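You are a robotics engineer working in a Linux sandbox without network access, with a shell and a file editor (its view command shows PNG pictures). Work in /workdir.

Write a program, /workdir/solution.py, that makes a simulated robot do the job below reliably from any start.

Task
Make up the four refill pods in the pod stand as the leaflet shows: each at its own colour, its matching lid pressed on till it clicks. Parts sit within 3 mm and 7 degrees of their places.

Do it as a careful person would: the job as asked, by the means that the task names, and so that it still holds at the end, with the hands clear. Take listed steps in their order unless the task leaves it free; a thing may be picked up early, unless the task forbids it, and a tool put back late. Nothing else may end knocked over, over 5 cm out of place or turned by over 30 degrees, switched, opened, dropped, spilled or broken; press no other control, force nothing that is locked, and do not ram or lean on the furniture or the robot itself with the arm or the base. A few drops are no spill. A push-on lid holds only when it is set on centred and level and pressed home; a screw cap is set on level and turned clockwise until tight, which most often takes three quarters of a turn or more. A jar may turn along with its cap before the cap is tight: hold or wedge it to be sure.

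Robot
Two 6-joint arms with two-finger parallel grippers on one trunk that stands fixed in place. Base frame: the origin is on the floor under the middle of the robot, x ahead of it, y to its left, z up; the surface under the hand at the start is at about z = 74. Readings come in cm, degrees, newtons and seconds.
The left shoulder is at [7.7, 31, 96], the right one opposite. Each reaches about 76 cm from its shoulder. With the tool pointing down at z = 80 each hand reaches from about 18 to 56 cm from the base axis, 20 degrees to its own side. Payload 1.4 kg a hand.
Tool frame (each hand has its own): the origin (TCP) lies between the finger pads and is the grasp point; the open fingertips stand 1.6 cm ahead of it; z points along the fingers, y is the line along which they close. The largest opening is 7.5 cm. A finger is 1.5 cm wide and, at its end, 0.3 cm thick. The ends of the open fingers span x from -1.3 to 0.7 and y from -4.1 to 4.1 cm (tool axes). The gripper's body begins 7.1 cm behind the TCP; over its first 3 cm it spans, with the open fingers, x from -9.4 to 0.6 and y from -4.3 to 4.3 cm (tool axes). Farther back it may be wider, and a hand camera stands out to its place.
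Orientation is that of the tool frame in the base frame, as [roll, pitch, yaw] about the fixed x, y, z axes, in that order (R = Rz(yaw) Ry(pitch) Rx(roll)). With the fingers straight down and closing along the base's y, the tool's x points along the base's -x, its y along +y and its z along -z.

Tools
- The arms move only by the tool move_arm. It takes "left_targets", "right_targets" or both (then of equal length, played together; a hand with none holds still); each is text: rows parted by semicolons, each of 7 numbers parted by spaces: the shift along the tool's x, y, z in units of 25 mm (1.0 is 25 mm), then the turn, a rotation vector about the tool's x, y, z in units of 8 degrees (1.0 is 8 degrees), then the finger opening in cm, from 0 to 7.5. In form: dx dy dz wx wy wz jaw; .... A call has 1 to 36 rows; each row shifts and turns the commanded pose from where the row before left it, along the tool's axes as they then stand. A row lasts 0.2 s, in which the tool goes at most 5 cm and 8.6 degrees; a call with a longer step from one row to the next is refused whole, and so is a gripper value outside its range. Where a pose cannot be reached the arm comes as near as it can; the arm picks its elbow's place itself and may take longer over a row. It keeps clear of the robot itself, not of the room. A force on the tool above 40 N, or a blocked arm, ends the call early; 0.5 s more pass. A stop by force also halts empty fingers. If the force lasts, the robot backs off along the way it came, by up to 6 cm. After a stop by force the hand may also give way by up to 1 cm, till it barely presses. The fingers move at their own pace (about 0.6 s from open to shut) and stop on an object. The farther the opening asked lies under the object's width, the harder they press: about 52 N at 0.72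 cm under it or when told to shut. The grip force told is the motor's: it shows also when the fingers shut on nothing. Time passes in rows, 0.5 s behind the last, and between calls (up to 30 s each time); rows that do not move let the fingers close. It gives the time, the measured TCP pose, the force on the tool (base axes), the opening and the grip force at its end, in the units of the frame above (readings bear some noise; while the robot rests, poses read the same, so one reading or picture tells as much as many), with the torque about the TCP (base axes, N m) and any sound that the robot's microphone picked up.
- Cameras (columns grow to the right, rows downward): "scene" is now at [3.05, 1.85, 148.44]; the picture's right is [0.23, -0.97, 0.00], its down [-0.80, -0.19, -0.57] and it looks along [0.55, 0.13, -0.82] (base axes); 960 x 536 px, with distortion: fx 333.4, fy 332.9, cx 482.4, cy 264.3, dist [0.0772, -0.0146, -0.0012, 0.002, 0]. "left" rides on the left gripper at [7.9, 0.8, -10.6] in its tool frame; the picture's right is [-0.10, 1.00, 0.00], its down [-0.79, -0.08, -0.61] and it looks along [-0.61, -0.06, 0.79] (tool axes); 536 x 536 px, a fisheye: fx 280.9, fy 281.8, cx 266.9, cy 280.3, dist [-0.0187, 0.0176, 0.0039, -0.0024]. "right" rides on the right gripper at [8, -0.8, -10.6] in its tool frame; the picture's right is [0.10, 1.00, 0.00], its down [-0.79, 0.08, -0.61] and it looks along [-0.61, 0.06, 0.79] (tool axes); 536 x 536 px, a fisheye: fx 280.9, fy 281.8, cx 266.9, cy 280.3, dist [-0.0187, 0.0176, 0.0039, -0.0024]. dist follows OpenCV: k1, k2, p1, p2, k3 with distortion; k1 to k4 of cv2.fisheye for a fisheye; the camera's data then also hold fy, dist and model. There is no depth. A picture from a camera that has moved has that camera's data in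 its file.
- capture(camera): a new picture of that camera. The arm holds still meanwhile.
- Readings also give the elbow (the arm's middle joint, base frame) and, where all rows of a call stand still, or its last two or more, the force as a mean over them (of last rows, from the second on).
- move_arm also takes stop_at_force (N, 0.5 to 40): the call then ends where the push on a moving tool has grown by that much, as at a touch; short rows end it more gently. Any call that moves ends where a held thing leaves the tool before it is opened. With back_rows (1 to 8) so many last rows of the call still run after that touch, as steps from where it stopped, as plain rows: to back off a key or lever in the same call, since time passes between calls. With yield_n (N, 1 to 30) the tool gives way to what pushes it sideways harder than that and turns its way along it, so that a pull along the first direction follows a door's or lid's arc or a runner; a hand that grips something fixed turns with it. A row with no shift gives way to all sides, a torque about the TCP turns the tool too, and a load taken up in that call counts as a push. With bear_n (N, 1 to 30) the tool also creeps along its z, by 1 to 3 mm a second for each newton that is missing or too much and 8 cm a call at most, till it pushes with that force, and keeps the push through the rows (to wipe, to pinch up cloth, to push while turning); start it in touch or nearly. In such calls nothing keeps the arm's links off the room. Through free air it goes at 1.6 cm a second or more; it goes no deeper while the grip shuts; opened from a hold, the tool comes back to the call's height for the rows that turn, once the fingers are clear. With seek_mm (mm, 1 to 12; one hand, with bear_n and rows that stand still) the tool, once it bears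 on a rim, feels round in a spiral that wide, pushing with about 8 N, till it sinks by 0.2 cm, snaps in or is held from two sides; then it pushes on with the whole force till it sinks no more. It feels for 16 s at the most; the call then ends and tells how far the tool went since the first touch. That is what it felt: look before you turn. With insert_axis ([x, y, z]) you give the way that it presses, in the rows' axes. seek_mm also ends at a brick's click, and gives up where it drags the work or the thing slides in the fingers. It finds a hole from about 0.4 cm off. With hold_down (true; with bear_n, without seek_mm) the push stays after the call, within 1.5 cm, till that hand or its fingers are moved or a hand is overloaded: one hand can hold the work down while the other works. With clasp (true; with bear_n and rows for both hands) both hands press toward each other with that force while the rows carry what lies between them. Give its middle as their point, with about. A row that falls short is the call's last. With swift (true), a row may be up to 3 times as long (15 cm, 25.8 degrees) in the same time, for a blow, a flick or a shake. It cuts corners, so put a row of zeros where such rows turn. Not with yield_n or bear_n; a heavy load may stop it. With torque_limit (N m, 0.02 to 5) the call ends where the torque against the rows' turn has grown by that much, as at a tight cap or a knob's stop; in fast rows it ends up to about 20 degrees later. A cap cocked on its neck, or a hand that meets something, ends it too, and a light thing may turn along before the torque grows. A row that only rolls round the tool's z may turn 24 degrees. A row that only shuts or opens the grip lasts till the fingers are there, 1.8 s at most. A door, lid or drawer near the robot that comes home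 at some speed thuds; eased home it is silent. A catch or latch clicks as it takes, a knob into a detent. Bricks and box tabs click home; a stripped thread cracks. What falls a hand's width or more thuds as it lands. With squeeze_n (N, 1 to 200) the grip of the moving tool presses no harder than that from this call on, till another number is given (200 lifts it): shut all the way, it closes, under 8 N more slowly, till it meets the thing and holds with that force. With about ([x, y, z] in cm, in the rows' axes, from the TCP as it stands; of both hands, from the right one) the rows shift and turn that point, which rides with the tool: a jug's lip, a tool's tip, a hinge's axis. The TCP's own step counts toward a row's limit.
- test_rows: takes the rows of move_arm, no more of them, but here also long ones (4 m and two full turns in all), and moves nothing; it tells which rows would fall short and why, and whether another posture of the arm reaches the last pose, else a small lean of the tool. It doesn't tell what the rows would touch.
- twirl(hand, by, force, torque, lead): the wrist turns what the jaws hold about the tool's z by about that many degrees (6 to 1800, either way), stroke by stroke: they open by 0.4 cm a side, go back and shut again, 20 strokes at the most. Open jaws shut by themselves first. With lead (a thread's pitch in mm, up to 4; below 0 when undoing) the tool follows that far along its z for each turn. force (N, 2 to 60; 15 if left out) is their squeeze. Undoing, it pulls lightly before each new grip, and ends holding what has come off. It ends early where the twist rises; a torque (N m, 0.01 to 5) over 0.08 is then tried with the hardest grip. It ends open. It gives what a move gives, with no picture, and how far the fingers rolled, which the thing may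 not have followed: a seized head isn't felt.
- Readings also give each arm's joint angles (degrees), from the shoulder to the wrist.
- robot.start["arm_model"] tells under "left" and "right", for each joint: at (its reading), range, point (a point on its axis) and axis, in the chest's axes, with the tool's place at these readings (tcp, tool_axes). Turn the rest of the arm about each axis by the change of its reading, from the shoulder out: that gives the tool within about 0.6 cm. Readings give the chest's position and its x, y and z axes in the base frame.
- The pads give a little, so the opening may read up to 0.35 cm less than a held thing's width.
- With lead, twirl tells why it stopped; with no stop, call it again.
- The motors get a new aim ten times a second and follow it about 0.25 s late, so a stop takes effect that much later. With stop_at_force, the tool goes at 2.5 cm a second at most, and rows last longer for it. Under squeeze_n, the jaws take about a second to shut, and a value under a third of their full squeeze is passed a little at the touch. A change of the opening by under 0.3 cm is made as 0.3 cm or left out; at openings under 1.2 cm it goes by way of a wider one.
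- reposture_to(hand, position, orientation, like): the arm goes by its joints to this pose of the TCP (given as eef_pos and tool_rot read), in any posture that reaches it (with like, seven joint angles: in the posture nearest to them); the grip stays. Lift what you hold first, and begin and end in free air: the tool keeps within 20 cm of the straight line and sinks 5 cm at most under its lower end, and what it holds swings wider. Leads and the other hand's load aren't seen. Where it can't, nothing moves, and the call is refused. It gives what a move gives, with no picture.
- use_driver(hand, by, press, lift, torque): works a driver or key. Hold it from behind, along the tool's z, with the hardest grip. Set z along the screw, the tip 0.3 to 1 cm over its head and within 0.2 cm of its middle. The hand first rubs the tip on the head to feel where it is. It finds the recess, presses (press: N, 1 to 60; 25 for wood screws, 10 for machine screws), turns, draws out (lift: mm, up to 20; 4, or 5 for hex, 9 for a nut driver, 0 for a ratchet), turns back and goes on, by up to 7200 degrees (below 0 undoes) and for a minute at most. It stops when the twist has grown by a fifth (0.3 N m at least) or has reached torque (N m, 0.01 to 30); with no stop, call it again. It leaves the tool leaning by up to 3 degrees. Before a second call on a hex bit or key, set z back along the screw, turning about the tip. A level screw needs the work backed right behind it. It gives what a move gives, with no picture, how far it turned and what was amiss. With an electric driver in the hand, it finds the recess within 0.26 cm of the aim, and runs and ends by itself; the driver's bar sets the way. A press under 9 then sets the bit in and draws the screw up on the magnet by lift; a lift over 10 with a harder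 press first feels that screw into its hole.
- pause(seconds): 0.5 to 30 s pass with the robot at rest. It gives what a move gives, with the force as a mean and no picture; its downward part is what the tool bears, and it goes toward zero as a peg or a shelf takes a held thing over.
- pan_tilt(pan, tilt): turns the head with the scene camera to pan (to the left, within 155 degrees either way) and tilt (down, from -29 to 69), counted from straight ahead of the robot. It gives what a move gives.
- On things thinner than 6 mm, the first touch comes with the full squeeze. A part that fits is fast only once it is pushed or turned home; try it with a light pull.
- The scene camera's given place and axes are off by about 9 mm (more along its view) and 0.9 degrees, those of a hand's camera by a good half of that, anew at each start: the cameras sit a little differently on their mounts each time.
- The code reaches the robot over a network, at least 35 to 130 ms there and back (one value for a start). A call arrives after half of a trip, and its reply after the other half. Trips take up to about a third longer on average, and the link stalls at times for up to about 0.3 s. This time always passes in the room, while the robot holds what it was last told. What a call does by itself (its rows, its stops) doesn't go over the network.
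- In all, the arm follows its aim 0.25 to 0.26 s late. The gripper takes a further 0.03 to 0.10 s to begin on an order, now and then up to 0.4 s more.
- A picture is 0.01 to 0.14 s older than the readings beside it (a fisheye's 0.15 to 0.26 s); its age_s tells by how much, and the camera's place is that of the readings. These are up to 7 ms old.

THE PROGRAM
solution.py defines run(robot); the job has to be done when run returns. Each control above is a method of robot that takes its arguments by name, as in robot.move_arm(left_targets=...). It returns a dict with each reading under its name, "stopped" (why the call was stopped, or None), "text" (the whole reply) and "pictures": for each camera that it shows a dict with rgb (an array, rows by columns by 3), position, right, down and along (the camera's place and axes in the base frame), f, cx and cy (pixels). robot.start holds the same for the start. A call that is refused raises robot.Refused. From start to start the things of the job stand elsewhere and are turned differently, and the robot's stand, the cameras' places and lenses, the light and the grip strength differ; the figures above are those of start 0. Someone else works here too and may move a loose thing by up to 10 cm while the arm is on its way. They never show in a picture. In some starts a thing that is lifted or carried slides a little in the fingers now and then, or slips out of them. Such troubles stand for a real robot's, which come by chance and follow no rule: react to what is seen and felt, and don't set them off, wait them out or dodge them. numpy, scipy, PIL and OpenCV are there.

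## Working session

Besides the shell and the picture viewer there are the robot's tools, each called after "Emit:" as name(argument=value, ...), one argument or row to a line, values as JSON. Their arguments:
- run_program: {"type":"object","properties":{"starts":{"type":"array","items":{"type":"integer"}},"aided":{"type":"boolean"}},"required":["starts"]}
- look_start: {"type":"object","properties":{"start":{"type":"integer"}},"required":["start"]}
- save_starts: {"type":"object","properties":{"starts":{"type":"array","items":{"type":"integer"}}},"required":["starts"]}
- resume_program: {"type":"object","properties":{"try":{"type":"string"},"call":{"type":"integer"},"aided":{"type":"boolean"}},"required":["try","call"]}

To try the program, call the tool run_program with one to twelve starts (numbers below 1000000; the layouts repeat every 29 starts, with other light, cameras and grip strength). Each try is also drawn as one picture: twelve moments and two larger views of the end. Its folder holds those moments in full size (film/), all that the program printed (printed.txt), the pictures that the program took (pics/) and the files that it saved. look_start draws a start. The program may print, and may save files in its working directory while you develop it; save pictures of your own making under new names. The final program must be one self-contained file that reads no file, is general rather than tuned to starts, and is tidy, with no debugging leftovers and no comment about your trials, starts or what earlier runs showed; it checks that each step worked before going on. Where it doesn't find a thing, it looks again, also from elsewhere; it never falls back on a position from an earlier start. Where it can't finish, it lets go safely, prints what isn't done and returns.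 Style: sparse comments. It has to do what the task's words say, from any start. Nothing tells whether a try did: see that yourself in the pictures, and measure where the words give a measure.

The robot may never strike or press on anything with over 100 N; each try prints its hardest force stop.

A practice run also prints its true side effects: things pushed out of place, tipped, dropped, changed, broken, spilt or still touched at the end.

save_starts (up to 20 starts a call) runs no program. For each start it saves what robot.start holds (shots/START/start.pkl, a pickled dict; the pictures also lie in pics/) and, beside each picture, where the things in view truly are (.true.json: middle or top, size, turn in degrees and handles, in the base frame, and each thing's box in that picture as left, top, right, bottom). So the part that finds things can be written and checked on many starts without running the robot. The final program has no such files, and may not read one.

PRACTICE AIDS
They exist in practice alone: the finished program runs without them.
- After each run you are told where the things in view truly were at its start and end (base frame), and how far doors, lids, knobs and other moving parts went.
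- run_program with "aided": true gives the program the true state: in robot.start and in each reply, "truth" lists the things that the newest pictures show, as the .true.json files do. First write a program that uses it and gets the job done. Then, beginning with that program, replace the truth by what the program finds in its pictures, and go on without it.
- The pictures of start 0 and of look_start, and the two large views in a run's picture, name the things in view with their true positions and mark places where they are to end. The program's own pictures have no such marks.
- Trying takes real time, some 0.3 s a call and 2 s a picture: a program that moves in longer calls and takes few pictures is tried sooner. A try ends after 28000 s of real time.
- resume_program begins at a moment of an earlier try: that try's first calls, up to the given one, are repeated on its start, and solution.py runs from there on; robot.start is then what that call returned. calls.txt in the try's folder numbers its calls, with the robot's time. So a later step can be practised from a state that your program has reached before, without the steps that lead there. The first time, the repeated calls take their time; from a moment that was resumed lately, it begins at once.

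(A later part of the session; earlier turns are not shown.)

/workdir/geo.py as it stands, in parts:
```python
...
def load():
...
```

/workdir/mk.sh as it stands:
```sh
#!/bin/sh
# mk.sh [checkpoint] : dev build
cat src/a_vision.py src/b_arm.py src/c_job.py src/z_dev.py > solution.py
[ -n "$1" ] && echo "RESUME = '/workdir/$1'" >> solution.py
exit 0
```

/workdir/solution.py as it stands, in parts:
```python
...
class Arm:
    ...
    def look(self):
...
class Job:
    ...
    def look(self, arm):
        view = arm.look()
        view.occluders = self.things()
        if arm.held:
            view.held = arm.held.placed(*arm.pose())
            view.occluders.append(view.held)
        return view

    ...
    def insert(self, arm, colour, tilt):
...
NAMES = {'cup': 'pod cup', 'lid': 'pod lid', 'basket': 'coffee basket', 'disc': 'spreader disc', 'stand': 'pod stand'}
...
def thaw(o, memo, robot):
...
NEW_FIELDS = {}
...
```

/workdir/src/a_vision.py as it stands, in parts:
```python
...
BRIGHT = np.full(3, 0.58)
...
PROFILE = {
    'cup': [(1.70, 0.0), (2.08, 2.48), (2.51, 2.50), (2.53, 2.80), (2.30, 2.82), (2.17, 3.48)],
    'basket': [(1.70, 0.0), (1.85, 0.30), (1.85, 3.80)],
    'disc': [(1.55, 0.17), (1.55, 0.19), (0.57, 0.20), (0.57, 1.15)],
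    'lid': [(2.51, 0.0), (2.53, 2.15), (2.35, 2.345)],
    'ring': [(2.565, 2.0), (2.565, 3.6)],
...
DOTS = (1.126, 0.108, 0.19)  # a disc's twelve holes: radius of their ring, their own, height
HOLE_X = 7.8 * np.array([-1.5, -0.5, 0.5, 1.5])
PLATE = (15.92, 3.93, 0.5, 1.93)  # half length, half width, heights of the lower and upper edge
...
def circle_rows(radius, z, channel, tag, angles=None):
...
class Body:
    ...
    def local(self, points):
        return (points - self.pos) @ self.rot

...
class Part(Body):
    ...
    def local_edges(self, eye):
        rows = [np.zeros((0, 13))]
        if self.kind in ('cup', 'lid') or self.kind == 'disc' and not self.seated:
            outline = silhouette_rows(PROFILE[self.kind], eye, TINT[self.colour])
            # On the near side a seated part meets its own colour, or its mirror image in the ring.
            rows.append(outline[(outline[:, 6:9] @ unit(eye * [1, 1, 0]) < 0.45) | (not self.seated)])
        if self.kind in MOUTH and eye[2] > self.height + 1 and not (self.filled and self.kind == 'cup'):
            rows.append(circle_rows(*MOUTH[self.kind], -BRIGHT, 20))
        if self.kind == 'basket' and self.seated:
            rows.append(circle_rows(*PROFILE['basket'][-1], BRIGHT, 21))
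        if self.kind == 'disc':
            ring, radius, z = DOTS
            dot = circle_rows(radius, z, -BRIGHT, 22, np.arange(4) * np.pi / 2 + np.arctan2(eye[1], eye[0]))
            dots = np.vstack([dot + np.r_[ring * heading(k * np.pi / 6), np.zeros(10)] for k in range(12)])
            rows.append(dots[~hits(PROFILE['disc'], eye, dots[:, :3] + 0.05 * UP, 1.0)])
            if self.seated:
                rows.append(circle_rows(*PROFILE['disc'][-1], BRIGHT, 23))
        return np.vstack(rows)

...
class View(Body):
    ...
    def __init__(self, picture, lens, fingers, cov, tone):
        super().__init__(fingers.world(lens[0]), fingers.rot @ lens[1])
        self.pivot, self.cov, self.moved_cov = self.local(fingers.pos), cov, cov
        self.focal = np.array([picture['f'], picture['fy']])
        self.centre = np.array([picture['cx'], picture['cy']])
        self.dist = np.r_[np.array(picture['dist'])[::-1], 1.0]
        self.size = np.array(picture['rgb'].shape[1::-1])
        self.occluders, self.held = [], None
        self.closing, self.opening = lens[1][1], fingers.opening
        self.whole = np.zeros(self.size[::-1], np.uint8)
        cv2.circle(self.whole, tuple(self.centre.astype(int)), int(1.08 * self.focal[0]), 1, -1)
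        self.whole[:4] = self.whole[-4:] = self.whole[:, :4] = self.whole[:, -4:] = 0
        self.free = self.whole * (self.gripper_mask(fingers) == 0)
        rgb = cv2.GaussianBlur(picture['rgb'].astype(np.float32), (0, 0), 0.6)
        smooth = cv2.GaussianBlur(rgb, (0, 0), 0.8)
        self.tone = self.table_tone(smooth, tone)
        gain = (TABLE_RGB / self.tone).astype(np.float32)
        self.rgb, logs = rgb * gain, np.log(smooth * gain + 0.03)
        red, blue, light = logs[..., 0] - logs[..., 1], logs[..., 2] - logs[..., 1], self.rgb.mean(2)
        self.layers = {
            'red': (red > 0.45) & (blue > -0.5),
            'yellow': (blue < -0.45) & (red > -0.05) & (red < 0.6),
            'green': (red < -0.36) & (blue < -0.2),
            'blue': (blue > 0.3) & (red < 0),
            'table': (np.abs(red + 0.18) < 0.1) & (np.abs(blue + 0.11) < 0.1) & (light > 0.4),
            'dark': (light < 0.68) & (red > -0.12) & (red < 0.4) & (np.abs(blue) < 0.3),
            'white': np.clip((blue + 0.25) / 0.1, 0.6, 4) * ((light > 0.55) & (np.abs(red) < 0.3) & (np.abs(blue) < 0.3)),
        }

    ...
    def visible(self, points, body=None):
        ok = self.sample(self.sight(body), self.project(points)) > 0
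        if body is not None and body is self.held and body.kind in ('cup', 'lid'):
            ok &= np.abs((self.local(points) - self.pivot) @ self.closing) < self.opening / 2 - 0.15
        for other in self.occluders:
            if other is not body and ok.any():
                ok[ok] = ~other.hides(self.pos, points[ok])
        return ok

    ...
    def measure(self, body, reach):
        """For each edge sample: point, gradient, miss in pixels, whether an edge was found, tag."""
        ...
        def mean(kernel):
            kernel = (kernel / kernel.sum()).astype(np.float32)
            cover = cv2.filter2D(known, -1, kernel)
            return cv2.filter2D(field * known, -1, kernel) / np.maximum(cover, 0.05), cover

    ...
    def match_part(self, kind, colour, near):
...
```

```bash
cd /workdir; cat > off.py <<'E'
"""Offline access to recorded states: for r in Run(name): job,arm = r.at(n)."""
import sys,os,pickle,glob,cv2,numpy as np
_src=open('/workdir/solution.py').read().split("\nRESUME = '/")[0]
exec(compile(_src,'/workdir/solution.py','exec'),globals())
Job.look=_look
LOG=[]
def log(*a): LOG.append(' '.join(str(round(float(x),2)) if isinstance(x,(float,np.floating)) else str(x) for x in a))
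class Run:
    def __init__(s,name):
        s.d=d=glob.glob('/workdir/runs/'+name+'*')[0]; s.name=os.path.basename(d); L=pickle.load(open(d+'/rec.pkl','rb')); s.rec=L['rec']; s.states=L['states']; s.start=L['start']
        pics=sorted([p for p in glob.glob(d+'/pics/*.png') if not os.path.basename(p).startswith('000')],key=lambda p:int(os.path.basename(p).split('_')[0]))
        caps=[i+1 for i,r in enumerate(s.rec) if r[2].get('pictures')]; s.pic=dict(zip(caps,pics[len(pics)-len(caps):]))
        s.lines={}
        for l in open(d+'/debug.txt'):
            if l.startswith('#'): s.lines.setdefault(int(l[1:].split()[0]),[]).append(l)
    def having(s,word): return [n for n in s.states if n in s.pic and any(word in l for l in s.lines.get(n,[]))]
    def at(s,n):
        global REC
        s.n=n; s.base=0; s.truth=s.rec[n-1][2].get('truth'); REC=s
        st,side=s.states[n]; job=thaw(st,{},s)
        for k,v in NEW_FIELDS.items(): job.__dict__.setdefault(k,v)
        return job,job.arms[side=='right']
    def capture(s,camera):
        r=dict(s.rec[s.n-1][2]); r['pictures']={c:dict(p,rgb=cv2.imread(s.pic[s.n])[...,::-1].copy()) for c,p in r['pictures'].items()}; return r
    def true(s,kind,pos):
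        T=[t for t in s.truth or [] if t['name']==NAMES[kind]]
        if T:
            t=min(T,key=lambda t:np.linalg.norm(np.array(t['centre'])-pos))
            if np.linalg.norm(np.array(t['centre'])-pos)<3: return t
def runs(*names): return [Run(os.path.basename(d)) for n in names for d in sorted(glob.glob('/workdir/runs/'+n+'*'))]
os.makedirs('/workdir/tmp/rp',exist_ok=True); os.chdir('/workdir/tmp/rp')
E
python3 - <<'E'
s=open('src/a_vision.py').read()
s=s.replace('''        if self.kind == 'disc':
            ring, radius, z = DOTS
''','''        if self.kind == 'lid':
            toward = np.arctan2(eye[1], eye[0])
            rows.append(circle_rows(*PROFILE['lid'][1], BRIGHT, 24, toward + np.linspace(-1, 1, 15)))
            rows.append(circle_rows(DIMPLE, self.height, -BRIGHT, 25, toward + np.pi + np.linspace(-1.3, 1.3, 9)))
        if self.kind == 'disc':
            ring, radius, z = DOTS
''').replace("HOLE_X =","DIMPLE = 0.46  # radius of the dent in a lid's top\nHOLE_X =")
s=s.replace("self.closing, self.opening = lens[1][1], fingers.opening","self.lens_rot, self.opening = lens[1], fingers.opening")
s=s.replace('''            ok &= np.abs((self.local(points) - self.pivot) @ self.closing) < self.opening / 2 - 0.15
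''','''            _, y, z = self.lens_rot @ (self.local(points) - self.pivot).T
            ok &= (np.abs(y) < self.opening / 2 - 0.15) | (z > 1.7)
''')
open('src/a_vision.py','w').write(s)
E
./mk.sh; cat > tmp/lidm.py <<'E'
import sys; sys.path.insert(0,'/workdir')
from off import *
from collections import defaultdict
for r in runs('009'):
    S=defaultdict(list)
    for n in r.having(' lid '):
        job,arm=r.at(n)
        if not any('parts' in l for l in r.lines[n]): continue
        view=job.look(arm)
        for b in job.loose+[None]:
            if b is None or b.kind!='lid' or np.linalg.norm(b.pos-view.pos)>24: continue
            p=view.match_part('lid',b.colour,b.pos)
            if p is None: continue
            view.occluders=[o for o in view.occluders if o is not b]
            P,g,m,f,t=view.measure(p,2.5)
            for k in (24,25): S[k,b.colour].append((f[t==k].mean(),np.median((m/np.linalg.norm(g,axis=1))[(t==k)&f]) if ((t==k)&f).any() else np.nan,p.match))
    for k,a in sorted(S.items()): print(r.name,k,len(a),np.nanmean(a,0).round(3),np.nanstd(a,0).round(3))
E
python3 tmp/lidm.py 2>/dev/null
```

```text
009_start16 (24, 'blue') 4 [0.82 0.01 0.91] [0.07 0.01 0.06]
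009_start16 (24, 'green') 4 [0.78 0.   0.81] [0.05 0.   0.03]
009_start16 (24, 'red') 4 [0.52 0.01 0.81] [0.22 0.01 0.08]
009_start16 (24, 'yellow') 2 [0.93 0.02 0.96] [0.07 0.   0.02]
009_start16 (25, 'blue') 4 [1.   0.04 0.91] [0.   0.   0.06]
009_start16 (25, 'green') 4 [1.   0.05 0.81] [0.   0.01 0.03]
009_start16 (25, 'red') 4 [1.   0.06 0.81] [0.   0.01 0.08]
009_start16 (25, 'yellow') 2 [1.   0.04 0.96] [0.   0.   0.02]
009_start4 (24, 'blue') 5 [0.71 0.01 0.81] [0.16 0.   0.05]
009_start4 (24, 'green') 3 [0.8  0.01 0.8 ] [0.09 0.01 0.05]
009_start4 (24, 'red') 2 [0.47 0.03 0.77] [0.2  0.01 0.08]
009_start4 (24, 'yellow') 1 [0.93 0.02 0.88] [0. 0. 0.]
009_start4 (25, 'blue') 5 [0.98 0.04 0.81] [0.04 0.01 0.05]
009_start4 (25, 'green') 3 [1.   0.06 0.8 ] [0.   0.01 0.05]
009_start4 (25, 'red') 2 [0.94 0.06 0.77] [0.06 0.02 0.08]
009_start4 (25, 'yellow') 1 [1.   0.04 0.88] [0. 0. 0.]
```

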